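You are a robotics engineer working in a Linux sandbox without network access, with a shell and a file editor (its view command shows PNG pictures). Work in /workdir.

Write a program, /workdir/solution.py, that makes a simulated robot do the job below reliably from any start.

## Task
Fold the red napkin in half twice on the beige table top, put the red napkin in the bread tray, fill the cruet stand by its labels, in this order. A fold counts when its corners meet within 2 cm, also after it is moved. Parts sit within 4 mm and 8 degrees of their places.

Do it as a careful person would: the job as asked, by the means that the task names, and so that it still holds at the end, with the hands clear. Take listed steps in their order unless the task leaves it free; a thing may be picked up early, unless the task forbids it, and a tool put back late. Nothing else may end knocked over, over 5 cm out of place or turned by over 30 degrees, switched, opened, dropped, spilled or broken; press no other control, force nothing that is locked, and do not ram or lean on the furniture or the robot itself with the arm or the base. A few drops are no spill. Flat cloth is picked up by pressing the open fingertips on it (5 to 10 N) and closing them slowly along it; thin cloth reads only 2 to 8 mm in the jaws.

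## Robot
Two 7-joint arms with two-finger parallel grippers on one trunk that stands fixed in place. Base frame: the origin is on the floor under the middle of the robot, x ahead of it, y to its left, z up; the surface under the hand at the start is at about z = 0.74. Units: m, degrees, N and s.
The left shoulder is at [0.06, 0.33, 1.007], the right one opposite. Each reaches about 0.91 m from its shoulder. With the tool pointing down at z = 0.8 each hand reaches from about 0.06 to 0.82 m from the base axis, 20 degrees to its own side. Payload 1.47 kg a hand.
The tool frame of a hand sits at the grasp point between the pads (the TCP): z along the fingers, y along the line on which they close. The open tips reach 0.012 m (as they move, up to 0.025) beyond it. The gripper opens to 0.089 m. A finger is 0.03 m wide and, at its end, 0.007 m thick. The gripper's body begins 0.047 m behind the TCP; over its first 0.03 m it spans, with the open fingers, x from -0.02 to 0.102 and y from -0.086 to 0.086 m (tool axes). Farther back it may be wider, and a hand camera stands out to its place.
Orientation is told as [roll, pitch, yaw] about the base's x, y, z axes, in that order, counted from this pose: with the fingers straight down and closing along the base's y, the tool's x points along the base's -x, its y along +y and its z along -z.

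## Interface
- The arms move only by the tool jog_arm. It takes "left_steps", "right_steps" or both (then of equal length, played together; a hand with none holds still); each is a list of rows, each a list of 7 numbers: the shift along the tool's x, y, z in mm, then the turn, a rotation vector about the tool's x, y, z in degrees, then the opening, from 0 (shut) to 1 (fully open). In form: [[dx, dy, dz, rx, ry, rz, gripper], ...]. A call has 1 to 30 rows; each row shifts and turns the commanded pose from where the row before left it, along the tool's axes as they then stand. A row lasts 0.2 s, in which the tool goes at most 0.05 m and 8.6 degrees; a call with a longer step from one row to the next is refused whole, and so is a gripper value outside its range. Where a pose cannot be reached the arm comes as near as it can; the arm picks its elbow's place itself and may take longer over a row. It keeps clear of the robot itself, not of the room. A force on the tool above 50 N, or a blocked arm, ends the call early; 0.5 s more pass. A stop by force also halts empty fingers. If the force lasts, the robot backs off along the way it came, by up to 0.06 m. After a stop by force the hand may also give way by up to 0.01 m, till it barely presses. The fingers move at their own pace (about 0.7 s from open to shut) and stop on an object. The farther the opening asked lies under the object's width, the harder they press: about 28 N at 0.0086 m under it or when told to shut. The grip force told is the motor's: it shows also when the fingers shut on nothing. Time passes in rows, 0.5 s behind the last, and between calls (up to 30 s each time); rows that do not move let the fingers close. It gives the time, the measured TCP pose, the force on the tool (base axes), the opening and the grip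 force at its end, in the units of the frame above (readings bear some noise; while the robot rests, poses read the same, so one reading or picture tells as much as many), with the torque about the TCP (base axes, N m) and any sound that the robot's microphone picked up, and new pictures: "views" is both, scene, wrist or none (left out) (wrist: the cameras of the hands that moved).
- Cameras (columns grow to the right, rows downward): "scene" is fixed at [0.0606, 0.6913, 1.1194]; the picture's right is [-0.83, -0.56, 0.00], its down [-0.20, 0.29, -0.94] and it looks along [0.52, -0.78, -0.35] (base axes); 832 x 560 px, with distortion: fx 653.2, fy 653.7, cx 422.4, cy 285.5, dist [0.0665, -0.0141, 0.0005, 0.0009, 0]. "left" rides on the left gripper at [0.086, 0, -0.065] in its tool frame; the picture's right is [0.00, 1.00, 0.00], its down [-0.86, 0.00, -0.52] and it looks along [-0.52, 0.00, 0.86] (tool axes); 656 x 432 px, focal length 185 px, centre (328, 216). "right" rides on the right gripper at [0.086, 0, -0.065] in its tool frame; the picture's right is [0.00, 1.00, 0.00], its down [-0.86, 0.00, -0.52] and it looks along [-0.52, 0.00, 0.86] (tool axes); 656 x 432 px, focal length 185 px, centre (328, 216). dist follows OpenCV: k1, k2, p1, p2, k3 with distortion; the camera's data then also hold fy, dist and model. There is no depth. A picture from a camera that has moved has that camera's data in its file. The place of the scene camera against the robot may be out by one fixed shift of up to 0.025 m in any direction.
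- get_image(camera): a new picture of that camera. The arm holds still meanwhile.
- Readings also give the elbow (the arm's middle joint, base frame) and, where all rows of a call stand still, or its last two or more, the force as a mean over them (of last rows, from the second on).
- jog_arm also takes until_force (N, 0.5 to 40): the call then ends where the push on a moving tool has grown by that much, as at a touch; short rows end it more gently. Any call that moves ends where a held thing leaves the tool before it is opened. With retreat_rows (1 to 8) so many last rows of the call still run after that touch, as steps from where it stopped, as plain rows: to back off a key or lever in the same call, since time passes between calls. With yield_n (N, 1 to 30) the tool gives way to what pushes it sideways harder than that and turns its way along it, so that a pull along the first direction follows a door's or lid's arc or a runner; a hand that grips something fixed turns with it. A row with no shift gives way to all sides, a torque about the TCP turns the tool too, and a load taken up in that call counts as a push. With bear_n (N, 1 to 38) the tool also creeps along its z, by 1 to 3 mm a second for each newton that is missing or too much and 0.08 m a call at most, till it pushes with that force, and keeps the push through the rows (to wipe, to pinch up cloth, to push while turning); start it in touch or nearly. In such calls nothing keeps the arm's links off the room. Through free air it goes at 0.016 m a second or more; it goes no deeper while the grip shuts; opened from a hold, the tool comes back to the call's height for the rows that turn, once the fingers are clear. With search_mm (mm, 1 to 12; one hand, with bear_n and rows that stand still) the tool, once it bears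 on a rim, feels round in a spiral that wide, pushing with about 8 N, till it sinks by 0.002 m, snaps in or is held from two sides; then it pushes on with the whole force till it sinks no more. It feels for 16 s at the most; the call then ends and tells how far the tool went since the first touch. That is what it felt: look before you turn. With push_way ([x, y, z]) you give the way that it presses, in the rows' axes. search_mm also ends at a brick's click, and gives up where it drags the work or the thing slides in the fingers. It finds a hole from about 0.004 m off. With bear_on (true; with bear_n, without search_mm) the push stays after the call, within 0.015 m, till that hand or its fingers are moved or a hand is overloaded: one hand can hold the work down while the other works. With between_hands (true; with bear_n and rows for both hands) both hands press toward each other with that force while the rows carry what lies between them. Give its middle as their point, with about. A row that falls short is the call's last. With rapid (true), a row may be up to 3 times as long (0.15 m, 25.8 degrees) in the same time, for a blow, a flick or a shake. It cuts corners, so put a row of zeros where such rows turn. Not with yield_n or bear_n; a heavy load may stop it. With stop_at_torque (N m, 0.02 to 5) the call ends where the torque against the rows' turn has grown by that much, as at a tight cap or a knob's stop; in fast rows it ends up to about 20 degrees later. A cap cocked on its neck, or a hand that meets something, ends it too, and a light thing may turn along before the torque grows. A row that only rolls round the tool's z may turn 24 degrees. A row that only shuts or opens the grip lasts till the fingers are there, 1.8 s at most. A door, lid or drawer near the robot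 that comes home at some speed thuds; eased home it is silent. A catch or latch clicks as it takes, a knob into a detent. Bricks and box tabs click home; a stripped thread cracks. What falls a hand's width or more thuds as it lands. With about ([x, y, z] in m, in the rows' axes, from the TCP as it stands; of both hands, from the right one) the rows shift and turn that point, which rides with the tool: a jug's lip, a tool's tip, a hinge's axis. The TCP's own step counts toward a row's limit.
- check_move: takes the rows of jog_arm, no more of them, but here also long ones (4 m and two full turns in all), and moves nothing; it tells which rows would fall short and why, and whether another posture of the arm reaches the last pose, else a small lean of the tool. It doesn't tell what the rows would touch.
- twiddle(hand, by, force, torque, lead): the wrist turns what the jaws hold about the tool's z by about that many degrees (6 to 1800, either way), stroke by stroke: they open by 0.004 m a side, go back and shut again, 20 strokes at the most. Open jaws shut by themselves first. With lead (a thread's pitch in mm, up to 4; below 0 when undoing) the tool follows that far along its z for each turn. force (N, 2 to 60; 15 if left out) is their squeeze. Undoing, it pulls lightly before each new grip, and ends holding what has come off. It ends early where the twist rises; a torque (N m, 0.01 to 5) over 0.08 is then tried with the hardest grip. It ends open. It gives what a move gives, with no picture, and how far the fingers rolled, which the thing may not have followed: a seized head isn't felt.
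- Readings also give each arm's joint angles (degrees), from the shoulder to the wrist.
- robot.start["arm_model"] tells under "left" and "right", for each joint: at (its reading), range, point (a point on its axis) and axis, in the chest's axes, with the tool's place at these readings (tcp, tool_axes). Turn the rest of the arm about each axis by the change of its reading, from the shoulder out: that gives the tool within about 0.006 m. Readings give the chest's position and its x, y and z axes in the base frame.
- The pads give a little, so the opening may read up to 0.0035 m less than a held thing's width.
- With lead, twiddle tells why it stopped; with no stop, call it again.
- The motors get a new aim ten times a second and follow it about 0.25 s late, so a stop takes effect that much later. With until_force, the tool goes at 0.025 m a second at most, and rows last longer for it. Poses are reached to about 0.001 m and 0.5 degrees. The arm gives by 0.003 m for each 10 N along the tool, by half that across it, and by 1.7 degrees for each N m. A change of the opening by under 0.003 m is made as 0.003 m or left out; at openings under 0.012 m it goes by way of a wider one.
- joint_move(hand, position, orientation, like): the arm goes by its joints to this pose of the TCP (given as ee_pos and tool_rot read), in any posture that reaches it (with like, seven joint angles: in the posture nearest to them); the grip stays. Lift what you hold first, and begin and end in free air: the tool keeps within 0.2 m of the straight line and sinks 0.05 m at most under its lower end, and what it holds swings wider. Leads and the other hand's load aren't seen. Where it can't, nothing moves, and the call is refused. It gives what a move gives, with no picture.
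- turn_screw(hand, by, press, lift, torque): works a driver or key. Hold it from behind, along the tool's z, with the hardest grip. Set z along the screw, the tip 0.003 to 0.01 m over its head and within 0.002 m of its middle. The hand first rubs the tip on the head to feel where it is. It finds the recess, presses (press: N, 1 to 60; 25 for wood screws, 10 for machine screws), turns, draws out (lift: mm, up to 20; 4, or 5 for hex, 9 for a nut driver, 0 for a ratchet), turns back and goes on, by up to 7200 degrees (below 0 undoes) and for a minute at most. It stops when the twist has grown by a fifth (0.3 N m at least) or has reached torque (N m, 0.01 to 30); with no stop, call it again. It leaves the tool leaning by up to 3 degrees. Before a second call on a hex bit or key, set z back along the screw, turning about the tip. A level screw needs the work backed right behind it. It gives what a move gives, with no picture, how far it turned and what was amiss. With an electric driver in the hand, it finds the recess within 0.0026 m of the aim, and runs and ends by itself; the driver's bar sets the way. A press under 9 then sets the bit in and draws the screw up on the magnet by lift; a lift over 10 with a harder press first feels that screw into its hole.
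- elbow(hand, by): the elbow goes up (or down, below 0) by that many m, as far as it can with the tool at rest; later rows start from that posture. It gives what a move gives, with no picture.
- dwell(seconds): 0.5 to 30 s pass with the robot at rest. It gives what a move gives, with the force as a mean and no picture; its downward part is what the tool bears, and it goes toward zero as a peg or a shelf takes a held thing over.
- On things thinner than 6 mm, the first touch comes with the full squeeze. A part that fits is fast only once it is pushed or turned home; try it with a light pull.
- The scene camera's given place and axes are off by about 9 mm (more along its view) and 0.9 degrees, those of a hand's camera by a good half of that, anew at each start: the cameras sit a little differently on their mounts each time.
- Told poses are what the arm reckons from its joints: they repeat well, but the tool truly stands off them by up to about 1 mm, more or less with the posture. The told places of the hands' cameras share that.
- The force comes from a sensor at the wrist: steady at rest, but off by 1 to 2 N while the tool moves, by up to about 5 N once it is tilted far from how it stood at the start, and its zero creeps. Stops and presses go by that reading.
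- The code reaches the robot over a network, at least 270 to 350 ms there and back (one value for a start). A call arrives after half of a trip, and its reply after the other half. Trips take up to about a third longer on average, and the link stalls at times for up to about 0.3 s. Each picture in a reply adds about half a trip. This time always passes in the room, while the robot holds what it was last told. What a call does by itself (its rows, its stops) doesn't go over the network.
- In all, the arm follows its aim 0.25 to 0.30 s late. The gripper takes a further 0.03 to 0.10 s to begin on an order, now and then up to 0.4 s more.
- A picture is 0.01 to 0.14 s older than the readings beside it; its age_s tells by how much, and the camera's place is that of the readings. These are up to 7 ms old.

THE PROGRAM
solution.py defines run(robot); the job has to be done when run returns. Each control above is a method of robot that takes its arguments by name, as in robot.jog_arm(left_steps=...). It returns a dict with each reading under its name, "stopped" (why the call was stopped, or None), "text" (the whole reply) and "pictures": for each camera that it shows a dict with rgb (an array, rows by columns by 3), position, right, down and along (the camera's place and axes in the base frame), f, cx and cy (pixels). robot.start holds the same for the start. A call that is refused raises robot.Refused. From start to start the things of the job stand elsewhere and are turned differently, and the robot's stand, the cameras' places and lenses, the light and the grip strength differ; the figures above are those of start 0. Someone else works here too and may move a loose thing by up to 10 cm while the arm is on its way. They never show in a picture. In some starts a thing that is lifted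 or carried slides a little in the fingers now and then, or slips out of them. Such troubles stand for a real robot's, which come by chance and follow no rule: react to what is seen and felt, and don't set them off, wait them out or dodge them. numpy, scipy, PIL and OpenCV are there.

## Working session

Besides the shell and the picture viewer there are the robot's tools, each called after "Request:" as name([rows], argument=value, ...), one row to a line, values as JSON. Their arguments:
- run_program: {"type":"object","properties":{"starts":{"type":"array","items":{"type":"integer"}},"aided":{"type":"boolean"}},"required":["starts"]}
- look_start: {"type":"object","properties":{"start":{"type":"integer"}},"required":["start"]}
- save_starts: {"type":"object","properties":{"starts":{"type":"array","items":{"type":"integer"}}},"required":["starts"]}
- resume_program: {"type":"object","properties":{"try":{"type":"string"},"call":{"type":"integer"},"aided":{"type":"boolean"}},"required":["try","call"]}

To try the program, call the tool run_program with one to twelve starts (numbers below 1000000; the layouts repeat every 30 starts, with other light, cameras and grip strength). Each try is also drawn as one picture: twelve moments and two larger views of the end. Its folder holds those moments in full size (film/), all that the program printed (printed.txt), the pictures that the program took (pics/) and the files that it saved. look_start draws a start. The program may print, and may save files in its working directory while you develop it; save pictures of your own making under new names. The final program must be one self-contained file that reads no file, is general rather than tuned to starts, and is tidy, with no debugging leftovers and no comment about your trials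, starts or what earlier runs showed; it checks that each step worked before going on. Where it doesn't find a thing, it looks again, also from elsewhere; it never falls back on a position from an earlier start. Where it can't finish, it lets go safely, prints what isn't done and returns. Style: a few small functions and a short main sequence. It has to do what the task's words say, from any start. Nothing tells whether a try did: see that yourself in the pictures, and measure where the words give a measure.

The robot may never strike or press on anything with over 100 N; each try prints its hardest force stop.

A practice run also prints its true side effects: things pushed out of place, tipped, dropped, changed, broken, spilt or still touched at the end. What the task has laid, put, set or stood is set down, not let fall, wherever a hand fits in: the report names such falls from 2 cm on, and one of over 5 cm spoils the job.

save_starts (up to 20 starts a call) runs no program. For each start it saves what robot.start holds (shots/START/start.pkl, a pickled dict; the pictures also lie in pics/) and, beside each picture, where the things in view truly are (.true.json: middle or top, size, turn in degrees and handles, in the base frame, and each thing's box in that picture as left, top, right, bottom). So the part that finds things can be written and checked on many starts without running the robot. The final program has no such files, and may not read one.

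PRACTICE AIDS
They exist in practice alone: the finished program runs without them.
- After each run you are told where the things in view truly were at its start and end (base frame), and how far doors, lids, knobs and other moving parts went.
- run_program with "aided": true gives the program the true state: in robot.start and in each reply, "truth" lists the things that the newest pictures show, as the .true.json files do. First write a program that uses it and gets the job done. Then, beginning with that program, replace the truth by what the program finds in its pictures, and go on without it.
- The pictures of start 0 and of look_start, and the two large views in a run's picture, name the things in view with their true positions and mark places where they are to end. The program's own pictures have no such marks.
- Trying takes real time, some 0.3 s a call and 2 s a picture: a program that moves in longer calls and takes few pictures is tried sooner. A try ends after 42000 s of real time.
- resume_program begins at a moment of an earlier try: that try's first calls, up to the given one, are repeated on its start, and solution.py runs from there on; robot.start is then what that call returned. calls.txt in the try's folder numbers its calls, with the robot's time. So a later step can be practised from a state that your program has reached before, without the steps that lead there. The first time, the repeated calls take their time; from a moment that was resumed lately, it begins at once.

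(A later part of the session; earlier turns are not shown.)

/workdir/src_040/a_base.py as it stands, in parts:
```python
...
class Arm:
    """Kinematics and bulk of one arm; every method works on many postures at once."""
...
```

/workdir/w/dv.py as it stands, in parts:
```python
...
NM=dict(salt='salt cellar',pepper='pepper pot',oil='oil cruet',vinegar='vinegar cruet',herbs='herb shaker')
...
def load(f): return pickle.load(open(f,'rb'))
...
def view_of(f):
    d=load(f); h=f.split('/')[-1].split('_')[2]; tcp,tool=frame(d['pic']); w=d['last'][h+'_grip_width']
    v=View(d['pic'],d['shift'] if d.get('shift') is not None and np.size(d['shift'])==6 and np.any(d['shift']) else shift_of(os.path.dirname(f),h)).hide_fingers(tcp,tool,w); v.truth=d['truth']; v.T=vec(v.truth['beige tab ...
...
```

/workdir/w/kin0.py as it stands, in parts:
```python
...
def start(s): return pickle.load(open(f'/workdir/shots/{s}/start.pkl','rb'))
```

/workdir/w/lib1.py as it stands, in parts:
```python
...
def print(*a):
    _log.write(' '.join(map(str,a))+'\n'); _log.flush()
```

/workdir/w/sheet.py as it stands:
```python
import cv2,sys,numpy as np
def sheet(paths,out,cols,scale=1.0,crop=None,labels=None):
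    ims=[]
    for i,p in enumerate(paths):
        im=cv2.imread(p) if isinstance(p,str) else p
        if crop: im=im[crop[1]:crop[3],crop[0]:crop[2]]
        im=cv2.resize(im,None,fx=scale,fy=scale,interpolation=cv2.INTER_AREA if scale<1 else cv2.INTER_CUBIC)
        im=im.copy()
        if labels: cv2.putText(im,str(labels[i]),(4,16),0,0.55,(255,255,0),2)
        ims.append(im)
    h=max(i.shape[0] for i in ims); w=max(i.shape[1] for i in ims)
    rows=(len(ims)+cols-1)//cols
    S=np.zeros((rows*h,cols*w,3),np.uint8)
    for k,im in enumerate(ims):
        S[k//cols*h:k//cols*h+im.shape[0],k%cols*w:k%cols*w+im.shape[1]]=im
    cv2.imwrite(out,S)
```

```bash
cd /workdir; sed -n 330,669p src/f_cloth.py; cat src/g_main.py
```

```text
        stuck, best = napkin.area < min(best + 0.03, 0.8), max(best, napkin.area)
        flawed += napkin.area > 0.85

        def liking(pair):
            again = all(norm(released - choices[0][0]).min() < 0.045 for choices in pair[1])
            return pair[0] + 0.08 * stuck * CHANCE.normal() - 0.3 * (again and napkin.area < 0.8)

        pairs = sorted(lifting_pairs(napkin, free_side, flawed % 3 == 0), key=liking, reverse=True)
        if facing is not None:
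            ends = [(napkin.outline @ (facing + side * left_of(facing))).argmax() for side in (-1, 1)]
            pairs, facing = [(0, *hem_spots(napkin, *ends, 1, 0.04))] + pairs, None
        plan = next(((*plan, inward) for _, choices, inward in pairs if (plan := plan_pinches(rig, scene, choices))), None)
        face = -1 if napkin.area > 0.9 and flawed % 4 == 3 else 1
        side = shake_out(rig, scene, *plan, face) if plan and misses < 2 else fetch(rig, scene, napkin)
        free_side, misses, fresh = (side, 0, True) if side else (free_side, misses + 1, fresh)
    raise Failed("the napkin could not be laid flat and folded in time")


# ---------------------------------------------------------------- folding the napkin

FOLD_LINE, FLAP = 25, 0.04
# The layer that ends lowest comes out short; both folds give it a little lead.
HEM_LEAD, MIDDLE_LEAD = 0.0075, 0.0035
LANDING = [(0.24, 0.14, 3), (0.195, 0.122, 3), (0.1, 0.095, 6), (0.015, 0.022, 6), (0, 0.005, 2)]


def hem_place(table, way):
    """Where the middle of the hems is to lie, facing this way, for the doubled napkin to be on the table and in reach."""
    return table + ((-0.194, min(0.27, 0.343 - table[1])) if way[1] > 0 else (-0.139, np.clip(0.145 - table[1], 0.085, 0.12)))


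def edge_holds(rig, ends, depth, inset, leans=None):
    """Poses, line and holds for the hands near both ends of an edge (given anticlockwise), this deep inside it.

    With leans the hands stand back to back, as they have to at a short edge.
    """
    left, right = sorted(ends, key=lambda end: -end @ (0.2, 1))
    line, holds = wrap(bearing(left - right), 90), {}
    for (hand, arm), lean in zip(rig.arms.items(), leans or (0, 0)):
        holds[hand] = (arm.sign * (norm(left - right) / 2 - inset), 90 * arm.sign - 90 if leans else 0, lean)
    place = ends.mean(0) + depth * left_of(unit(ends[1] - ends[0]))
    return hold_poses(rig, holds, place, PINCH_Z, line), line, holds


def hem_holds(rig, ends):
    return edge_holds(rig, ends, 0.024, 0.014)


def edge_facing(napkin, way):
    """The ends of the napkin's edge that faces this way, anticlockwise, and the way that it truly faces."""
    ends = np.array([napkin.corner(way + side * left_of(way)) for side in (-1, 1)])
    return ends, -left_of(unit(ends[1] - ends[0]))


def free_corners(rig, place, way):
    """The two corners that lie ahead of the hands, each as its own hand sees it, and how much the blunter one lacks."""
    found, missing = [], 0
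    for hand in HANDS:
        if not (napkin := Napkin([rig.look(hand)], place)):
            return None, SIDE
        where = way + unit(rig.pose(hand)[:2] - place), (napkin.outline - place) @ way > 0.045
        found.append(napkin.corner(*where))
        missing = max(missing, napkin.square_corner(*where)[1])
    return np.array(found), missing


def line_up(rig, holds, place, line, side):
    """Lower the held edge by steps, following the edge under it as that shifts; returns the place and line it ends at.

    The fingers lean outward on the way down, so that the flap beyond them is not tucked under.
    """
    for height in (0.02, 0.01, 0.01, 0.01):
        carry(rig, holds, [(place, PINCH_Z + height, line, 5)], 18 * side)
        way = side * heading(line - 90)
        rig.robot.tag = f'laid{height}'
        left, right = (overhang(rig.look(hand), place + (offset - 0.015 * np.sign(offset)) * heading(line) + FLAP * way, way)
                       for hand, (offset, _, _) in holds.items())
        log('  overhang', round(left, 4), round(right, 4), place, round(line, 2)); nap('lineup')
        place, line = place + (left + right) / 2 * way, line - side * np.degrees((left - right) / (2 * holds["left"][0] + 0.03))
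        if height < 0.02 and max(left, right) < 0.009:
            break
    carry(rig, holds, [(place, PINCH_Z + 0.004, line, 3)])
    return place, line


def drape(rig, holds, line, way, edge):
    """Lift the napkin, held by a hem, and lay its lower half down, to end at this place and face this way.

    Returns the holds and the free corners; no corners if the cloth has slipped or they do not lie smooth and square.
    """
    hoist(rig, holds, (line, FOLD_LINE), edge + 0.025 * way, PINCH_Z + SIDE)
    if holds_cloth(rig, holds):
        holds = draw_taut(rig, holds, FOLD_LINE, 2.06 * holds["left"][0] + 0.006)
        carry(rig, holds, [(edge - back * way, PINCH_Z + height, FOLD_LINE, rows) for back, height, rows in
                           ((-0.01, 0.289, 2), (0.06, 0.267, 3), (0.2, 0.141, 7), (0.195, 0.108, 2), (0.14, 0.085, 4))])
    if not holds_cloth(rig, holds):
        return holds, None
    rig.robot.tag = 'half'
    targets, missing = free_corners(rig, edge - 0.14 * way, way)
    if targets is None:
        return holds, None
    log('targets', targets.round(3).tolist(), 'span', round(norm(targets[0] - targets[1]), 3), (targets - edge) @ way, 'missing', round(missing, 4)); nap('half')
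    missing += max(0, 0.325 - norm(targets[0] - targets[1]))
    return holds, targets if max(missing / 0.02, np.ptp(targets @ way) / 0.04) < slack(rig) else None


def close_fold(rig, holds, targets, side):
    """Set the held corners down on these free ones and stroke them flat; returns the way that the hems face."""
    line = np.clip(bearing(targets[0] - targets[1]), FOLD_LINE - 8, FOLD_LINE + 8)
    place = targets.mean(0) - (FLAP + 0.005) * side * heading(line - 90) - HEM_LEAD * heading(line)
    place, line = line_up(rig, holds, place, line, side)
    way = side * heading(line - 90)
    let_go(rig, holds, way)
    if touch_down(rig, hold_poses(rig, widened(holds, -0.022), place - 0.004 * way, PINCH_Z + 0.002, line), 0.004):
        let_go(rig, holds, way, 0.052)
    return way


def first_fold(rig, scene, ends):
    """Fold the flat napkin in half by the hem with these ends; returns the way that the hems then face, or None."""
    (poses, line, holds), outward = hem_holds(rig, ends), -left_of(unit(ends[1] - ends[0]))
    log('pair', True, False, poses['left'].round(2), poses['right'].round(2))
    if not pinch(rig, poses, outward):
        return None
    side = np.sign(heading(line - 90) @ outward)
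    way = side * heading(FOLD_LINE - 90)
    holds, targets = drape(rig, holds, line, way, hem_place(scene.table, way))
    if targets is None:
        log('F1 abort')
        lay_out(rig, scene, holds, FOLD_LINE, 1)
        return None
    return close_fold(rig, holds, targets, side)


def hem_gap(rig, hem_way):
    """How far apart the corners lie after the first fold, at the worse end; each hand looks at the end below it."""
    rig.move({hand: dict(by=vec(0.03 * hem_way, 0), opening=0.004) for hand in HANDS})
    middle, gaps = (rig.pose("left") + rig.pose("right"))[:2] / 2, []
    for hand in HANDS:
        rig.robot.tag = 'hems'
        view, ways = rig.look(hand), np.array([unit(rig.pose(hand)[:2] - middle), hem_way])
        if not (napkin := Napkin([view], middle)):
            return SIDE
        corners = open_corner(view, napkin, ways, TABLE_Z + 0.002)
        gaps.append(norm(corners[:, None] - corners).max())
        log('HEMGAP', hand, round(1000 * gaps[-1]), ((corners - corners[-1]) @ ways.T * 1000).round().tolist()); state('hem', ways)
    return max(gaps)


def middle_line(napkin, hem_way):
    """Both ends of the line that halves the doubled napkin; the end at the hem comes last."""
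    hem_way = unit(edge_facing(napkin, hem_way)[1] - edge_facing(napkin, -hem_way)[1])
    along, depths = heading(wrap(bearing(hem_way) + 90, 0, 180)), napkin.outline @ hem_way
    hem = napkin.outline[depths > depths.max() - 0.045] @ along
    return napkin.crossings(((hem.min() + hem.max()) / 2 + MIDDLE_LEAD) * along, hem_way)


def lopsided(view, middle, along, hem_way):
    """By how much the near half of a napkin held at its middle outreaches the far half, along the hem and across it."""
    offsets = grid(np.arange(-0.18, 0.18, 0.001), np.arange(0, 0.13, 0.001))
    points = at_height(middle + offsets @ [along, hem_way], TABLE_Z + 0.003)
    red = view.sample(cv2.erode(redness(view), np.ones((2, 2))), points) > 0.25
    near, far = offsets[np.where(red[:, None], offsets @ [[-0.5, 0.5], [1, 1]], -1).argmax(0)]
    return vec(-near[0] - far[0], near[1] - far[1])


def lay_back(rig, poses, along):
    """Set down a napkin that was pinched up along its middle, and stroke it flat both ways."""
    rig.move({hand: dict(z=pose[2] + 0.004) for hand, pose in poses.items()})
    let_go(rig, poses, along, 0.075)
    if touch_down(rig, poses, 0.004):
        let_go(rig, poses, -along, 0.075)


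def pinch_middle(rig, scene, hem_way):
    """Pinch up both layers of the doubled napkin, so that its halves are alike; returns the holds and their line, or None."""
    hem_hand = HANDS[int(hem_way[1] < 0)]
    leans = (-13, 6) if hem_hand == "left" else (-3, 13)
    for _ in range(3):
        napkin = look_at_napkin(rig, scene.spread)
        if not 0.43 < napkin.area < 0.58:
            return None
        ends = middle_line(napkin, hem_way)
        hem_way = unit(ends[1] - ends[0])
        poses, line, holds = edge_holds(rig, ends, 0, 0.019, leans)
        rig.move({hand: [dict(to=pose, by=(0, 0, 0.08)), dict(by=(0, 0, -0.04))] for hand, pose in poses.items()})
        rig.robot.tag = 'hover'
        ends[1] += np.clip(overhang(rig.look(hem_hand), ends[1], hem_way), -0.008, 0.008) * hem_way
        poses, line, holds = edge_holds(rig, ends, 0, 0.019, leans)
        along = heading(line - 90)
        log('MID', hem_hand, ends.round(4).tolist(), {h: p.round(4).tolist() for h, p in poses.items()}); state('pre', np.array([along, hem_way]))
        if pinch(rig, poses, STILL, 10, (hem_hand, 0.002, 0.007)):
            rig.move({hand: dict(by=(0, 0, 0.025)) for hand in holds})
            rig.robot.tag = 'mid'
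            view = rig.look(hem_hand)
            uneven = norm(lopsided(view, ends.mean(0), along, hem_way) - (MIDDLE_LEAD, 0.001))
            log('LOPSIDED', *(1000 * lopsided(view, ends.mean(0), along, hem_way)).round().astype(int), round(1000 * overhang(view, ends[1] - 0.01 * hem_way, hem_way))); state('mid')
            if uneven < 0.014 * slack(rig) and overhang(view, ends[1] - 0.01 * hem_way, hem_way) < 0:
                return holds, line
            lay_back(rig, poses, along)
    return None


def second_fold(rig, scene, holds, line):
    """Lift the doubled napkin, held along its middle, so that its halves hang together, and draw them out on the table.

    Returns the folded napkin's middle and the way that its open end faces.
    """
    lines = line, np.interp(scene.table[0], (0.56, 0.71), (115, 90))
    line, along, end = lines[1], heading(lines[1] - 90), scene.table + (max(-0.295, 0.33 - scene.table[0]), 0.13)
    hoist(rig, holds, lines, end + 0.255 * along, PINCH_Z + 0.175)
    WAYS[0] = np.array([along, left_of(along) * np.sign(left_of(along) @ WAYS[0][1])])
    carry(rig, holds, [(end + ahead * along, PINCH_Z + height, line, rows) for ahead, height, rows in LANDING])
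    let_go(rig, holds, -along, 0.045)
    state('free')
    rig.move({hand: dict(z=0.92) for hand in HANDS})
    rig.rest("right")
    return end + 0.06 * along, along


def inspect(rig, scene, middle, ways, floor):
    """Look closely with the left hand at the open corner of the folded napkin; returns the view and the napkin."""
    place = middle + (0.015, 0.1) @ ways
    for height in (0.82, 0.85, 0.89):
        pose = rig.arms["left"].in_reach(vec(place, height, wrap(bearing(ways[0]), bearing(place - LEFT_SHOULDER)), 0, 0))
        if room_for(*hand_balls(pose[:3], tool_axes(pose), OPEN), scene.obstacles()) > 0.008:
            break
    rig.move({"left": [dict(to=pose, z=max(height, 0.86), opening=OPEN), dict(to=pose)]})
    rig.robot.tag = 'inspect'
    view = rig.look("left")
    return view, Napkin([view], middle, floor + 0.003)


def astride(rig, place, way, floor):
    """The left hand's pose with its shut fingertips on the floor at this place, to open along this way."""
    spin = wrap(bearing(way) + 90, bearing(place - LEFT_SHOULDER) + 45, 180)
    return rig.arms["left"].in_reach(vec(place, floor + FINGERTIP, spin, 0, 0))


def draw_top_out(rig, scene, corners, ways, floor, rise):
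    """Pin the lower layers with one finger and draw the top one out to them with the other; tells whether there was room."""
    short = (corners @ ways.T).max(0) - ways @ corners[-1]
    way, other, short = ways[short.argmax()], ways[1 - short.argmax()], short.max()
    if not 0.013 < short < 0.05:
        return False
    pin = corners[-1] + (short - 0.007) * way - 0.02 * other
    pose = astride(rig, pin, way, floor)
    if room_for(*hand_balls(pose[:3], tool_axes(pose), 0.02), scene.obstacles("tray")) < 0.004:
        return False
    if floor > TABLE_Z and np.abs(ways @ (pin - scene.tray[:2])).max() > 0.087:
        return False
    close_astride(rig, {"left": pose}, way, np.linspace(short + 0.011, 0.011, int(short / 0.004) + 1), rise, 1, 4)
    rig.move({"left": dict(by=(0, 0, 0.045), rows=2)})
    return True


def even_out(rig, scene, middle, ways, floor):
    """Bring the folded napkin's corners together as far as may be; returns the napkin and how far apart they lie."""
    for rise in (0.003, 0.0015, 0.004, None):
        view, napkin = inspect(rig, scene, middle, ways, floor)
        if not 0.2 < napkin.area < 0.34:
            gap = SIDE
            log('GAP', 320, napkin.area); state('seen', ways)
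            break
        ways = turned_by(ways, wrap(bearing(napkin.diagonals()[0]) + 45 - bearing(ways[0]), 0, 90))
        corners = open_corner(view, napkin, ways, floor + 0.003)
        gap = norm(corners[:, None] - corners).max()
        log('GAP', round(1000 * gap), ((corners - corners[-1]) @ ways.T * 1000).round().tolist(), round(napkin.area, 3), rise); state('seen', ways)
        if not (rise and CORNER_GAP < gap < 0.05 and draw_top_out(rig, scene, corners, ways, floor, rise)):
            break
    rig.move({"left": dict(z=0.9)})
    return napkin, gap


# ---------------------------------------------------------------- putting the napkin in the tray

FOLD_DEPTH, ALONE = 0.052, {"left": (0, 0, 0)}


def slide(rig, start, end, turn):
    """Press on the napkin's middle, and slide and turn it on the table."""
    arm = rig.arms["left"]
    spin = bearing(start - arm.shoulder[:2]) + 45 - turn / 2
    if touch_down(rig, {"left": arm.in_reach(vec(start, PINCH_Z - 0.002, spin, 0, 0))}, 0.08):
        rig.move({"left": [dict(rows=5), dict(by=vec(end - start, 0), spin=spin + turn)]}, step=0.015, bear_n=6)
        rig.move({"left": dict(by=(0, 0, 0.07), rows=3)})


def grip_middle(rig, napkin, way, rise, least):
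    """Grip all layers at the middle of the edge that faces this way; tells whether that worked."""
    ends, outward = edge_facing(napkin, way)
    pose = astride(rig, napkin.crossings(ends.mean(0), outward)[1] - FOLD_DEPTH * outward, outward, TABLE_Z)
    return sweep_up(rig, {"left": pose}, outward, FOLD_DEPTH, rise, least)


def grip_fold(rig, scene, way, rise, least):
    """Find the napkin before the tray anew, and grip all layers at the second fold; tells whether that worked."""
    rig.travel("left", vec(scene.tray[:2] - 0.2 * way, 0.98, 0, 0, 0))
    rig.move({"left": dict(opening=OPEN)})
    rig.robot.tag = 'slid'
    views = [rig.look("left")]
    napkin = Napkin(views, scene.tray[:2] - 0.25 * way)
    state('slid')
    return 0.2 < napkin.area < 0.34 and grip_middle(rig, napkin, way, rise, least)


def look_at_tray(rig, scene):
    """Find the tray anew, from before it and if need be from above it."""
    for ahead in (0.16, 0.03):
        rig.travel("left", vec(scene.tray[:2] + (0, ahead), 0.98, 0, 0, 0))
        rig.move({"left": dict(opening=OPEN)})
        rig.robot.tag = 'tray'
        tray, fit = find_tray([rig.look("left")], scene.tray, (0.12, 0.12, 27))
        log('tray', scene.tray, tray, round(fit, 2), TRUTH.get('bread tray', {}).get('centre'))
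        if fit > 0.5:
            scene.tray = tray
            return
    raise Failed("the bread tray is not in sight")


def lies_in(tray, napkin):
    return bool(napkin) and np.abs((napkin.outline - tray[:2]) @ heading(tray[2] + vec(0, 90)).T).max() < 0.12


def put_in_tray(rig, scene, napkin, open_way):
    """Draw the folded napkin by its second fold over the tray's rim; tells whether it could be gripped."""
    look_at_tray(rig, scene)
    way, corners = heading(scene.tray[2] - 90), napkin.corners()
    facing = max(left_of(unit(corners - np.roll(corners, -1, 0))), key=lambda out: -out @ open_way)
    slide(rig, corners.mean(0), scene.tray[:2] - 0.25 * way, wrap(bearing(way) - bearing(facing)))
    if not any(grip_fold(rig, scene, way, *grip) for grip in ((0.003, 0.004), (0.0015, 0.004), (0.0015, 0.0006))):
        return False
    state('tgrip')
    middle, line, high = scene.tray[:2], scene.tray[2], PINCH_Z + 0.08
    carry(rig, ALONE, [(middle - 0.15 * way, high, line, 6), (middle - 0.07 * way, high, line, 6)])
    carry(rig, ALONE, [(middle, PINCH_Z + 0.04, line, 6), (middle + 0.04 * way, PINCH_Z + 0.02, line, 4),
                       (middle + 0.04 * way, PINCH_Z + 0.01, line, 2)])
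    state('laid')
    let_go(rig, ALONE, way)
    return True


# ---------------------------------------------------------------- the job

CORNER_GAP, PATIENCE = 0.017, 1500


def slack(rig):
    """By what factor the checks on a fold are eased: a little as time goes on, and wholly once patience runs out."""
    return np.interp(rig.reading["time"], (0.6 * PATIENCE, PATIENCE, PATIENCE + 1), (1, 1.15, 15))


def fold_twice(rig, scene):
    """Fold the napkin, and open it again, until its corners meet; returns it and the ways that its open sides face."""
    facing, setbacks = None, 0
    while True:
        facing = hem_way = first_fold(rig, scene, spread(rig, scene, facing, setbacks))
        setbacks = setbacks + 1 if hem_way is None else 0
        if not setbacks and hem_gap(rig, hem_way) < 0.021 * slack(rig) and (held := pinch_middle(rig, scene, hem_way)):
            middle, facing = second_fold(rig, scene, *held)
            ways = np.array([facing, left_of(facing) * np.sign(left_of(facing) @ hem_way)])
            napkin, gap = even_out(rig, scene, middle, ways, TABLE_Z)
            if gap < CORNER_GAP * slack(rig):
                log('TABLE OK', rig.reading['time'])
                return napkin, ways
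            gather(rig, scene.spread)


def fold_into_tray(rig, scene):
    """Fold the napkin and lay it in the tray, anew if its corners part on the way; returns how far apart they lie."""
    while True:
        gather(rig, scene.spread)
        napkin, ways = fold_twice(rig, scene)
        if put_in_tray(rig, scene, napkin, ways[0]):
            ways = turned_by(ways, scene.tray[2] + 90 - bearing(ways[0]))
            napkin, gap = even_out(rig, scene, scene.tray[:2], ways, TABLE_Z + 0.004)
            if gap < CORNER_GAP * slack(rig) and lies_in(scene.tray, napkin):
                log('DONE x', round(1000 * gap), rig.reading['time'])
                return gap
            take_out(rig, scene, ways.sum(0))


def stand_clear(rig):
    """Set down whatever the hands hold, open them and raise them."""
    for hand in HANDS:
        if rig.opening[hand] == 0:
            rig.move({hand: dict(z=PINCH_Z + 0.005)}, until_force=3)
        if rig.pose(hand)[2] < 1 or rig.opening[hand] == 0:
            rig.move({hand: [dict(opening=max(LOOSE, rig.width(hand)), rows=4), dict(z=1.0)]})


def run(robot):
    rig, left = Rig(robot), ["fold the napkin and put it in the tray", "fill the cruet stand"]
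    try:
        find_bearings(rig)
        gap = fold_into_tray(rig, make_room(rig, survey(rig)))
        if gap > 0.02:
            print(f"Not done well: the napkin's corners seem to lie {100 * gap:.1f} cm apart.")
        left.pop(0)
        rig.move({"left": dict(z=1.0)})
        fill_stand(rig)
    except (Failed, robot.Refused) as reason:
        print(f"Not done: {'; '.join(left)} ({reason}).")
    stand_clear(rig)
```

```bash
cd /workdir; cat src/dev.py w/x14.py mk.sh w/l1.py w/dv.py w/ed.py
```

```text
# ================================================================ DEV
import os, re, pickle, time, traceback
np.set_printoptions(precision=3, suppress=True, linewidth=170)
START = int(re.findall(r'start(\d+)', os.getcwd())[-1]) if 'start' in os.getcwd() else -1
TRUTH = {}
_log = open('log.txt', 'a') if START >= 0 else None
_t0 = time.time()
def log(*a):
    if _log: _log.write(' '.join(map(str, a)) + '\n'); _log.flush()
class Spy:
    def __init__(s, robot):
        s.r = robot; s.start = robot.start; s.Refused = robot.Refused; s.n = 0; s.calls = 0; s.last = robot.start; s.tag = ''; s.take(robot.start); s.rig = None
    def take(s, o):
        tr = o.get('truth')
        if tr:
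            for t in (tr['things'] if isinstance(tr, dict) else tr): TRUTH[t['name']] = t
        if 'left_ee_pos' in o: s.last = o
    def __getattr__(s, name):
        def f(**kw):
            s.calls += 1
            try: o = getattr(s.r, name)(**kw)
            except s.Refused as e:
                log('REFUSED', name, str(e)[:200]); raise
            s.take(o)
            if o.get('stopped'): log(f'  #{s.calls} t{o.get("time")} STOP', o['stopped'][:90], *([(o[h + '_ee_pos'], o[h + '_wrist_force'], o[h + '_joint angles']) for h in HANDS] if 'limit' in o['stopped'] or 'blocked' in o['stopped'] else []))
            if name != 'get_image':
                m = re.findall(r'(?:sound|heard|thud|click)[^\n]*', o.get('text', ''))
                if m: log(f'  #{s.calls} SOUND', m)
            for h, p in (o.get('pictures') or {}).items():
                pickle.dump(dict(pic=p, truth=dict(TRUTH), last={k: v for k, v in s.last.items() if k not in ('pictures', 'arm_model')},
                                 shift=s.rig.mounts.get(h) if s.rig else None), open(f'shot_{s.calls:03d}_{h}_{s.tag}.pkl', 'wb'))
            return o
        return f
def say(rig, hand, tag=''):
    o = rig.reading
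    log(f"#{rig.robot.calls} t{o['time']} wall{time.time()-_t0:.0f} {tag} {hand}", rig.pose(hand), 'q', rig.joints(hand).round(), 'F', o[hand + '_wrist_force'], 'w', o[hand + '_grip_width'])
def devrig(robot):
    spy = Spy(robot); rig = Rig(spy); spy.rig = rig; return rig
def nap(tag=''):
    n = TRUTH.get('red napkin')
    if n:
        c = np.array(n['own_corners']); d = np.sort([norm(a - b) for a, b in itertools.combinations(c, 2)])
        log('  NAP', tag, n['own_corners'], 'top', n['top_z'], 'mm', (1000 * d).round().astype(int))
def peek(rig, tag, *cams):
    rig.robot.tag = tag
    for c in cams: rig.picture(c)
    for h in HANDS: say(rig, h, tag)
    if cams: nap(tag)
ROUNDS = 20
TRY = int(re.findall(r'runs/(\d+)', os.getcwd())[-1]) if 'runs' in os.getcwd() else 0
NM = dict(salt='salt cellar', pepper='pepper pot', oil='oil cruet', vinegar='vinegar cruet', herbs='herb shaker')
def err(n, p):
    t = TRUTH.get(NM.get(n, 'cruet stand'))
    return f"err {((vec(p)[:2] - t['centre'][:2]) * 1000).round(1)} tilt {t['tilt']} z {t['foot_top_z']}" if t else ''
def compare(sc):
    if TRUTH: log('  cmp', ' '.join(f"{n}:{1000 * norm(sc.cruets[n][:2] - TRUTH[NM[n]]['centre'][:2]):.0f}" if n in sc.cruets else n + ':MISSING' for n in NM if NM[n] in TRUTH), [n for n in NM if TRUTH.get(NM[n], {}).get('tilt', 0) > 10])
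VAR = {}; WALL = 1e9; LAB = [0, 1, 2, 3]; WAYS = [np.eye(2)]; CNT = dict(r=0)
_look = look_at_napkin
def look_at_napkin(rig, middle):
    tag = str(CNT['r']); CNT['r'] += 1
    rig.robot.tag = 'look' + tag; n = _look(rig, middle)
    log('ROUND', tag, 'call', rig.robot.calls, 'area', round(n.area, 3), *((side_lengths(n.corners()), list(n.square())[1]) if n else ()), 't', rig.reading['time'], 'wall', round(time.time() - _t0)); nap()
    if time.time() - _t0 > WALL and not .46 < n.area < .54 and not .21 < n.area < .3: raise Failed('wall cap')
    return n
_fc = free_corners
def free_corners(rig, place, way):
    r = _fc(rig, place, way)
    if 'red napkin' in TRUTH and abs(way[1]) > .7:
        c = np.array(TRUTH['red napkin']['own_corners']); o = np.argsort(c[:, 2]); T, B = (sorted(p, key=lambda i: c[i, 0]) for p in (o[2:], o[:2]))
        LAB[:] = [T[1], B[1], B[0], T[0]]; log('LAB', list(map(int, LAB)))
    return r
def state(tag, ways=None, *more):
    if 'red napkin' not in TRUTH: return
    if ways is not None: WAYS[0] = ways
    c = np.array(TRUTH['red napkin']['own_corners'])[LAB]
    M = np.block([[WAYS[0].T, np.zeros((2, 1))], [0, 0, 1]]) * 1000; n = TRUTH['red napkin']
    log('ST', tag, round(1000 * norm(c[:, None] - c).max()), repr((c @ M).round().tolist()), 'top', round(1000 * n['top_z'] - 740), 'Q', repr((np.array(n['corners']) @ M).round().tolist()), *more)
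_Rig=Rig
class Rig(_Rig):
    def __init__(s,robot): super().__init__(robot); robot.rig=s
_run=run; _pm=hem_gap
def hem_gap(rig,hem): state('f1',np.array([heading(wrap(bearing(hem)+90,0,180)),hem])); return _pm(rig,hem)
def run(robot):
    global WALL
    WALL=6600; spy=Spy(robot)
    try: _run(spy)
    except Exception: log(traceback.format_exc())
    state('end'); log('FINISH t',spy.last['time'],'wall',round(time.time()-_t0))
_slack=slack
def slack(rig): return 15 if time.time()-_t0>5200 else _slack(rig)
#!/bin/sh
cd /workdir; cat src/[a-h]_*.py src/dev.py $(for x in "$@"; do echo w/$x.py; done) > solution.py; python3 -c "import solution" && wc -l solution.py
exec(open('/workdir/w/dv.py').read())
CASES=[]
for r,name in (('040_start911','herbs'),('040_start919','salt'),('040_start900','pepper'),('040_start905','salt'),('032_start695','herbs'),('030_start633','salt')):
    fs=[f for f in sorted(glob.glob(f'runs/{r}/shot_*survey*.pkl')) if load(f)['truth'].get(NM[name],{}).get('tilt',0)>60]
    if not fs: print(r,'none'); continue
    tags=sorted({f.split('_')[-1] for f in fs},key=lambda t:int(t[6:-4]))
    for tag in {tags[0],tags[-1]}: CASES.append((r,name,[f for f in fs if f.endswith(tag)]))
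if __name__=='__main__':
  ims=[]; done=set()
  for r,name,fs in CASES:
    t=load(fs[-1])['truth'][NM[name]]; print(r,len(fs),t)
    if r in done: continue
    done.add(r)
    vs=sorted((view_of(f) for f in fs[:6]),key=lambda v:norm(v.position-t['centre']))[:4]
    for v in vs:
        p=v.project(vec(t['centre'])); im=cv2.getRectSubPix(v.rgb[...,::-1].astype(np.uint8),(100,70),tuple(map(float,p))); ims.append(cv2.resize(im,None,fx=3,fy=3,interpolation=cv2.INTER_CUBIC))
  sheet(ims,'w/a.jpg',4)
import sys,glob,pickle,re,time;sys.path.insert(0,'/workdir/w')
import os
SRC=[f for f in sorted(glob.glob('/workdir/src/[a-h]_*.py'))]
exec(''.join(open(f).read() for f in SRC))
from sheet import sheet
np.set_printoptions(precision=3,suppress=True,linewidth=200)
NM=dict(salt='salt cellar',pepper='pepper pot',oil='oil cruet',vinegar='vinegar cruet',herbs='herb shaker')
C0=np.array([.086,0,-.065]); _a=np.radians(31.1); A0=np.array([[0,1,0],[-np.cos(_a),0,-np.sin(_a)],[-np.sin(_a),0,np.cos(_a)]]).T
def load(f): return pickle.load(open(f,'rb'))
def runs(pat): return sorted(glob.glob('/workdir/runs/'+pat),key=lambda r:[int(x) for x in re.findall(r'\d+',r)])
def frame(pic):
    v=View(pic); tool=v.axes@A0.T; return v.position-tool@C0,tool
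def shift_of(run,h):
    f=f'{run}/mount_{h}.npy'
    if not os.path.exists(f):
        pics=[d['pic'] for d in map(load,sorted(glob.glob(f'{run}/shot_*_{h}_*.pkl'))[:12]) if d['last'][h+'_grip_width']>.088][:6]
        np.save(f,calibrate(pics,*frame(pics[-1])))
    return np.load(f)
def view_of(f):
    d=load(f); h=f.split('/')[-1].split('_')[2]; tcp,tool=frame(d['pic']); w=d['last'][h+'_grip_width']
    v=View(d['pic'],d['shift'] if d.get('shift') is not None and np.size(d['shift'])==6 and np.any(d['shift']) else shift_of(os.path.dirname(f),h)).hide_fingers(tcp,tool,w); v.truth=d['truth']; v.T=vec(v.truth['beige table top']['top'][:2]); 'survey' in f and v.balance(v.T); v.last=d['last']; v.hand=h; v.tcp=tcp; v.tool=tool; v.name=f.split('start')[-1].replace('/shot','')[:-4]; return v
def views(run,pat): return [view_of(f) for f in sorted(glob.glob(f'{run}/shot_{pat}.pkl'))]
def plane(v,o,u,w,nu,nw):
    """image with rows along w, cols along u"""
    P=o+np.arange(nw)[:,None,None]*vec(w)+np.arange(nu)[None,:,None]*vec(u); return v.sample(v.rgb,P)[...,::-1].clip(0,255).astype(np.uint8).copy()
def log(*a):
    if os.environ.get('V'): print(*a)
def sub(f,a,b,n=1):
    f='/workdir/src/'+f; s=open(f).read(); assert a in s,(f,a); open(f,'w').write(s.replace(a,b,n))
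def cut(f,a,b,new=''):
    f='/workdir/src/'+f; s=open(f).read(); i=s.index(a); j=s.index(b,i) if b else len(s); open(f,'w').write(s[:i]+new+s[j:])
```

```bash
cd /workdir; cat w/b6.py; python3 w/b6.py 39 40 2>&1 | tail -40; cat w/b5.py; python3 w/b5.py 40 2>&1 | tail -60
```

```text
import sys,glob,re,numpy as np
def cs(l): return np.array(eval(l[l.index('[['):l.index(']]')+2]))
def f(c,ax):
    d=(c-(c[1]+c[2])/2)[:,:2]@ax; return '%3d %3d %3d|%3d %3d'%(d[0,0],d[3,0],d[1,0]-d[2,0],d[0,1],d[3,1])
for run in sys.argv[1:]:
  for d in sorted(glob.glob(f'runs/{run}_*')):
    L=open(d+'/log.txt').read().split('\n'); seq=[]
    for i,l in enumerate(L):
        if not l.startswith('ST '): continue
        t=l.split()[1]
        if t=='free': seq=[]
        if t in('free','seen','slid','tgrip','laid'): seq.append((t,cs(l),np.array(eval(l[l.index('Q')+2:l.rindex(']]')+2]))))
        if t=='seen' and len(seq)>2 and seq[-2][0]=='laid':
            out=[]
            for j,(t,c,Q) in enumerate(seq):
                if j+1<len(seq) and seq[j+1][0]==t: continue
                # axes from the box
                e=Q[1,:2]-Q[0,:2]; a=np.degrees(np.arctan2(e[1],e[0])); ref=c[:,:2].mean(0)-Q[:,:2].mean(0); out.append((t,c,a,ref))
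            s=[]
            for t,c,a,ref in out:
                b=np.degrees(np.arctan2(ref[1],ref[0]))-45; a=b+((a-b+45)%90-45); a=np.radians(a)
                s.append(t[:2]+' '+f(c,np.array([[np.cos(a),-np.sin(a)],[np.sin(a),np.cos(a)]])))
            print(d[5:8],d[-3:],'  '.join(s[1:]))
import sys,glob,re,numpy as np
def cs(l): return np.array(eval(l[l.index('[['):l.index(']]')+2]))
f=lambda c:' '.join('%3d,%3d'%tuple(p) for p in (c-c[3])[:3,:2])+' z'+'/'.join('%d'%(z-740) for z in c[:,2])
for run in sys.argv[1:]:
  for d in sorted(glob.glob(f'runs/{run}_*')):
    L=open(d+'/log.txt').read().split('\n'); want=None
    for i,l in enumerate(L):
        if l.startswith('ST f1'): c=cs(l); f1='L(%d,%d)R(%d,%d)'%(*(c[0]-c[1])[:2],*((c[3]-c[2])[:2]))
        if l.startswith('LOPS'): lp=','.join(l.split()[1:3])
        if l.startswith('ST free'): want='T'
        if l.startswith('ST laid'): want='Y'
        if l.startswith('GAP') and want and L[i+1].startswith('ST'):
            c=cs(L[i+1]); print(d[5:8],d[-3:],want,(f1+' lop '+lp if want=='T' else '').ljust(34),f(c).ljust(44),'true',L[i+1].split()[2],'seen',l.split()[1],re.sub(r'\.0| ','',l[l.index('[['):l.index(']]')]).replace(',[0,0','') if '[[' in l else ''); want=None
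```

```bash
cd /workdir; python3 w/b6.py 038 039 040 2>&1 | tail -40; python3 w/b5.py 040 2>&1 | tail -60
```

```text
038 840 se  -4 -18   0| -1  10  sl  -3 -18   0| -1   9  tg  -7 -19   0| -1   9  la -14 -17   0|  2  11  se -13 -16   0|  3  12
038 840 se   1 -23   6| 12  -3  sl  -2 -26   3|  7  -8  tg  -3 -25   1|  5 -11  la  -7 -12   1|  0  -7  se  -7 -13   2|  1  -5
038 841 se  31 -59  43| 14 -27  sl  30 -59  44| 11 -18  tg  30 -58  41| 10 -11  la  -6   6 -13| -5  -2  se  -1   6 -13| -5  -1
038 851 se  -1 -38   9| -6 -17  sl -12 -40  11|-17  -9  tg -10 -39  10|-18 -12  la -23 -10   3|-18  -4  se -22 -11   3|-17  -5
038 853 se  -7 -95   4|  8 -37  sl  -7 -93   3|  8 -41  tg  -9 -86   2|  5 -57  la -15   8   0|  7  -4  se -14   8   1|  7  -4
038 856 se  -9 -15  -1|  8   2  sl  -9 -15  -1|  7   0  tg -10 -15   0|  6  -1  la -12 -12  -1|  9   0  se -11 -12  -2| 11   2
038 865 se  -3 -20   2| -3   9  sl  -4 -20   0| -1  10  tg  -4 -19   2| -2  10  la  -3   0   1| -5   2  se  -4  -1   0| -7   3
038 867 se  -3 -11  15| 12  11  sl  -2 -10  16| 12  12  tg  -6 -12  11| 10  10  la -14   0  -3|  2   2  se -14   0  -2|  3   1
039 870 se   0 -10   7|  0  -1  sl   0 -11   7|  0  -2  tg   0 -12   8|  0   0  la  -1   1   1| -1   0  se  -3   0   0| -1  -4
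039 871 se  14 -26   6|-14  10  sl  15 -26   5|-14   7  tg  12 -25   6|-15  10  la   2 -14  -1| -6   6  se   2 -13  -1| -5   5
039 873 se  -2 -43   5| 10  17  sl  -3 -45   5|  8  12  tg  -5 -45   4|  7   9  la -35 -20  -4| 19  13  se -13  -1  -9| 25  17
039 874 se   3  -2  -4|  2  -2  sl   4  -2  -4|  1  -1  tg   4  -2  -5|  1  -1  la   3   6  -5|  0   0  se   3   6  -4|  3   0
039 875 se  -4 -21   4|  4   3  sl  -4 -21   4|  4   4  tg -11 -22   4|  1   5  la -13 -16   2| -1   6  se -13 -17   0|  0   7
039 881 se   0 -12   2|  0   1  sl  -2 -12   4|  1   1  tg  -6 -11   2|  0   2  la  -4  -2   0|  0   1  se  -6  -2   0|  1   0
039 883 se -14 -18   0| 19  10  sl -16 -20  -1| 16   8  tg -17 -20  -3| 14   7  la -21 -12  -7| 11  11  se -21 -12  -5| 15  12
039 884 se   2 -13   1|  1   3  sl   1 -12   1|  1   3  tg  -1 -13   1| -2   4  la -14  -1  -1|  3   1  se -14  -1  -1|  2   0
039 884 se -10 -16   4| 10   2  sl -10 -16   2|  9   3  tg -11 -16   4| 10   3  la -14  -2   1|  8   0  se  -8   0   1|  6   0
039 887 se  -9 -11   1| 10   9  sl  -9 -11   1| 10  10  tg -11 -12   2| 10  11  la -15   9   1| 10   3  se -15  10   1| 13   3
039 888 se  -1 -21   0|  3   3  sl  -1 -21   0|  3   2  tg  -1 -21   1|  4   4  la  -1  -5   0|  1   1  se  -2  -3  -1|  2   0
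040 900 se  -9 -22   4| 10   8  sl  -9 -22   2| 10   9  tg -10 -21   3|  8  10  la -23  -6   0| 16  13  se -25  -7   0| 16  12
040 900 se  -9  -4   2| 17 -18  sl  -9  -4   4| 16 -18  tg -10  -4   2| 15 -18  la -11   0   3| 14 -16  se -13   1   2| 14 -16
040 900 se -40  -8   6|  1 -24  sl -41  -8   6|  3 -24  tg -40  -8   5|  2 -23  la -41   0   0|  7 -19  se -40   0   0|  6 -19
040 901 se -11  -6   1|-24   4  sl -11  -6   1|-25   4  tg -14  -5   1|-24   4  la -16   4   0|-25   3  se -14   3   1|-24   3
040 902 se  18 -24  44| 16 -42  sl  18 -23  42| 16 -42  tg  13 -17  44| 19 -41  la -18   0  15| 23 -21  se -16   1  14| 24 -21
040 905 se  -2 -22 -16|  3 -16  sl  -5 -21 -18|  3 -16  tg  -5 -22 -17|  0 -15  la  -4  -4 -16|  2 -25  se  -4   0 -19|  1 -24
040 907 se   1 -16   4|  3   2  sl   0 -17   3|  3   3  tg  -1 -16   3|  2   4  la   0   0   0|  0   0  se   1  -1   0|  0   1
040 911 se   0  -9   2| -1 -10  sl   0  -8   2| -1 -10  tg  -1  -7   2| -2 -11  la  -2   4  -1| -1 -16  se  -2   3   0| -1 -16
040 913 se  -2 -14  -4|  1  -6  sl  -3 -14  -4|  3  -6  tg  -4 -14  -3|  1  -7  la -14   8  -8|  4 -13  se -13   6 -10|  4 -14
040 915 se   2 -15   5|  6   2  sl   2 -15   6|  6   2  tg   0 -15   5|  6   2  la   1  -8   2|  6   2  se   2  -7   0|  5   5
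040 916 se   6 -17   6| -7  -5  sl   7 -16   5| -7  -4  tg   6 -16   5| -8  -7  la  -2  -7  -2| -4  -4  se  -2  -8  -2| -6  -4
040 919 se   4 -31   3| -9   9  sl   3 -29   4| -9  12  tg  -1 -28   2|-13  13  la -16 -13  -4| -6   9  se -17 -13  -6| -5  10
040 922 se   4 -17   8| -1   0  sl   4 -19   8| -1   0  tg   0 -18   7| -4   0  la -26 -15   3|  7   1  se -25 -15   4| 11   5
040 923 se  -8 -19   4|  9   5  sl  -9 -19   4|  8   5  tg -13 -21   4|  8   4  la -14   0   0| 12   0  se -16   0   1| 11   1
040 900 T L(-3,-3)R(-7,-5) lop 1,-1            6,  1  23, -8  20,-12 z7/6/1/2             true 25 seen 24 [[16,-13],[-5,-2]
040 900 Y                                    -18,  3   8,-12   8,-13 z12/24/22/6          true 32 seen 30 [[27,-12],[15,7]
040 900 T L(-8,1)R(-12,-29) lop -1,-2         10, -4  51,-67  -4,-92 z1/1/4/14            true 92 seen 84 [[36,-69],[-15,-2]
040 900 T L(-7,2)R(-9,-14) lop -1,-7         -13, 34   5, 30   2,  9 z1/5/2/1             true 37 seen 21 [[16,-7],[-4,0]
040 900 Y                                    -15, 31   0, 28  -3,  5 z6/9/6/5             true 34 seen 17 [[16,-5],[-0,-0]
040 900 T L(-45,-1)R(-11,-10) lop -4,-4      -34, 24  10, 32   4, 18 z6/7/1/3             true 45 seen 51 [[24,45],[23,46]
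040 900 Y                                    -40, 27   1, 24   0, 15 z11/17/5/9           true 49 seen 33 [[22,-7],[-10,2]
040 901 T L(-5,-29)R(-7,-4) lop -6,9          -4,-29   8, -5   6, -3 z4/6/3/1             true 30 seen 17 [[10,10],[0,17]
040 901 Y                                    -16,-29  -2, -4  -4, -3 z8/10/8/5            true 34 seen 20 [[14,13],[12,16]
040 902 T L(19,4)R(-16,-37) lop -16,20        44, 59  47, 33   3, 52 z9/7/1/9             true 73 seen 33 [[13,-30],[-6,-2]
040 902 Y                                    -22, 44   5, 11 -12, 32 z5/12/5/5            true 49 seen 55 [[37,-15],[-6,19]
040 905 T L(0,-5)R(3,-10) lop 16,2           -10, 27  -9, 28   9, 19 z5/1/3/1             true 30 seen 24 [[15,-12],[-6,-0]
040 905 T L(4,-5)R(11,-21) lop 15,-11          7, 23   7, 20  29, 10 z14/1/6/2            true 32 seen 38 [[20,-3],[-14,14]
040 905 Y                                     -3, 26  -8, 32  11, 17 z14/5/14/7           true 32 seen 26 [[14,-18],[-6,-1]
040 907 T L(2,-1)R(-3,-12) lop -6,9           18,  2  19, -1  15, -3 z3/1/1/1             true 19 seen 11 [[-0,-11],[-4,-6]
040 907 Y                                      3, -1   1, -1   2, -1 z10/6/5/5            true 6 seen 5 [[-3,-3],[-4,-2]
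040 911 T L(2,-3)R(3,-3) lop 5,16              9, -3  11, -5   6, 16 z14/13/1/1           true 24 seen 28 [[-1,-11],[-9,16]
040 911 Y                                     -6, 16  -4, 15  -3, 19 z18/17/5/5           true 22 seen 3 [[2,-2],[-0,1]
040 913 T L(-11,6)R(-14,20) lop 16,-15         9, -6  18,-16  15, 23 z6/20/6/0            true 41 seen 46 [[22,-14],[8,29]
040 913 Y                                    -21, 19 -12, -1  -2, 30 z10/15/9/5           true 33 seen 19 [[18,7],[13,10]
040 915 T L(-2,13)R(-7,-11) lop 1,-3          18,  4  18, -5  13,  0 z3/1/1/1             true 19 seen 3 [[-2,-2],[-3,-1]
040 915 Y                                     10,  2   9, -7   8, -1 z7/6/5/5             true 11 seen 3 [[-2,-3],[-2,-1]
040 916 T L(3,-11)R(2,-13) lop 5,15           24, -2  21,  5  15,  6 z11/10/2/1           true 26 seen 18 [[-1,-4],[-14,9]
040 916 Y                                      6, -2   7,  3   9,  6 z18/13/8/7           true 13 seen 2 [[-0,-1],[-2,0]
040 919 T L(11,-8)R(5,-10) lop -1,6           37,-18  34,-13  30, -5 z11/15/5/1           true 43 seen 17 [[-2,-7],[-11,8]
040 919 Y                                     -3,-16  11,-15  17, -4 z10/25/10/5          true 27 seen 46 [[18,38],[-2,46]
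040 922 T L(-1,-3)R(-3,-13) lop -2,0          22, -2  22, -1  14,  1 z2/1/1/1             true 22 seen 15 [[-2,-0],[-14,6]
040 922 Y                                    -11,  5  18, -7  13, -2 z8/5/5/5             true 31 seen 37 [[28,21],[-2,37]
040 923 T L(-5,0)R(7,-24) lop -2,8            28,  3  31,  3  22,  7 z15/5/10/5           true 31 seen 36 [[-0,-6],[-35,6]
040 923 T L(-2,1)R(-2,-11) lop 3,4             0, 10  13, -1   8,  6 z8/8/2/1             true 18 seen 22 [[11,-15],[-5,0]
040 923 T L(-13,10)R(-8,-9) lop 16,-10         6,  4  23, -6  18, -4 z9/5/1/1             true 24 seen 25 [[16,-14],[-5,-0]
040 923 Y                                    -16, 11   0, -3  -1,  1 z10/12/5/5           true 21 seen 22 [[17,-14],[-1,-2]
```

```bash
cd /workdir; python3 w/l1.py 2>&1 | cut -c1-330; python3 - <<'E'
exec(open('/workdir/w/dv.py').read())
f=sorted(glob.glob('runs/040_start907/shot_*survey*.pkl'))[0]; t=load(f)['truth']
for n in NM.values(): print(t[n])
v=view_of(f); a=Arm(pickle.load(open(glob.glob('shots/*/start.pkl')[0],'rb')),'left'); print(a.limits)
E
```

```text
040_start911 10 {'name': 'herb shaker', 'centre': [0.534, 0.0, 0.756], 'size': [0.032, 0.032, 0.062], 'yaw': -45.0, 'tilt': 90, 'foot_top_z': [0.735, 0.777]}
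040_start911 10 {'name': 'herb shaker', 'centre': [0.317, 0.156, 0.016], 'size': [0.032, 0.032, 0.062], 'yaw': -70.0, 'tilt': 90, 'foot_top_z': [-0.004, 0.036]}
040_start919 6 {'name': 'salt cellar', 'centre': [0.577, -0.291, 0.756], 'size': [0.032, 0.032, 0.062], 'yaw': -147.0, 'tilt': 90, 'foot_top_z': [0.738, 0.774]}
040_start919 6 {'name': 'salt cellar', 'centre': [0.577, -0.291, 0.756], 'size': [0.032, 0.032, 0.062], 'yaw': -147.0, 'tilt': 90, 'foot_top_z': [0.738, 0.774]}
040_start900 10 {'name': 'pepper pot', 'centre': [0.626, 0.013, 0.756], 'size': [0.032, 0.032, 0.062], 'yaw': -140.0, 'tilt': 90, 'foot_top_z': [0.734, 0.778]}
040_start905 6 {'name': 'salt cellar', 'centre': [0.589, -0.358, 0.756], 'size': [0.032, 0.032, 0.062], 'yaw': 90.0, 'tilt': 90, 'foot_top_z': [0.736, 0.776]}
040_start905 6 {'name': 'salt cellar', 'centre': [0.589, -0.358, 0.756], 'size': [0.032, 0.032, 0.062], 'yaw': 90.0, 'tilt': 90, 'foot_top_z': [0.736, 0.776]}
032_start695 10 {'name': 'herb shaker', 'centre': [0.636, -0.05, 0.756], 'size': [0.032, 0.032, 0.062], 'yaw': 105.0, 'tilt': 90, 'foot_top_z': [0.736, 0.776]}
030_start633 10 {'name': 'salt cellar', 'centre': [0.63, -0.119, 0.756], 'size': [0.032, 0.032, 0.062], 'yaw': -113.0, 'tilt': 90, 'foot_top_z': [0.733, 0.779]}
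{'name': 'salt cellar', 'centre': [0.617, -0.016, 0.771], 'size': [0.032, 0.032, 0.062], 'yaw': -145.0, 'tilt': 0, 'foot_top_z': [0.74, 0.802]}
{'name': 'pepper pot', 'centre': [0.623, -0.129, 0.771], 'size': [0.032, 0.032, 0.062], 'yaw': 109.0, 'tilt': 0, 'foot_top_z': [0.74, 0.802]}
{'name': 'oil cruet', 'centre': [0.714, -0.266, 0.787], 'size': [0.032, 0.032, 0.095], 'yaw': 123.0, 'tilt': 0, 'foot_top_z': [0.74, 0.835]}
{'name': 'vinegar cruet', 'centre': [0.775, -0.223, 0.787], 'size': [0.032, 0.032, 0.095], 'yaw': 149.0, 'tilt': 0, 'foot_top_z': [0.74, 0.835]}
{'name': 'herb shaker', 'centre': [0.746, 0.196, 0.771], 'size': [0.032, 0.032, 0.062], 'yaw': -106.0, 'tilt': 0, 'foot_top_z': [0.74, 0.802]}
[[-169.  169.]
 [-110.  112.]
 [-169.  169.]
 [   3.  175.]
 [-169.  169.]
 [ -89.  172.]
 [-169.  169.]]
```

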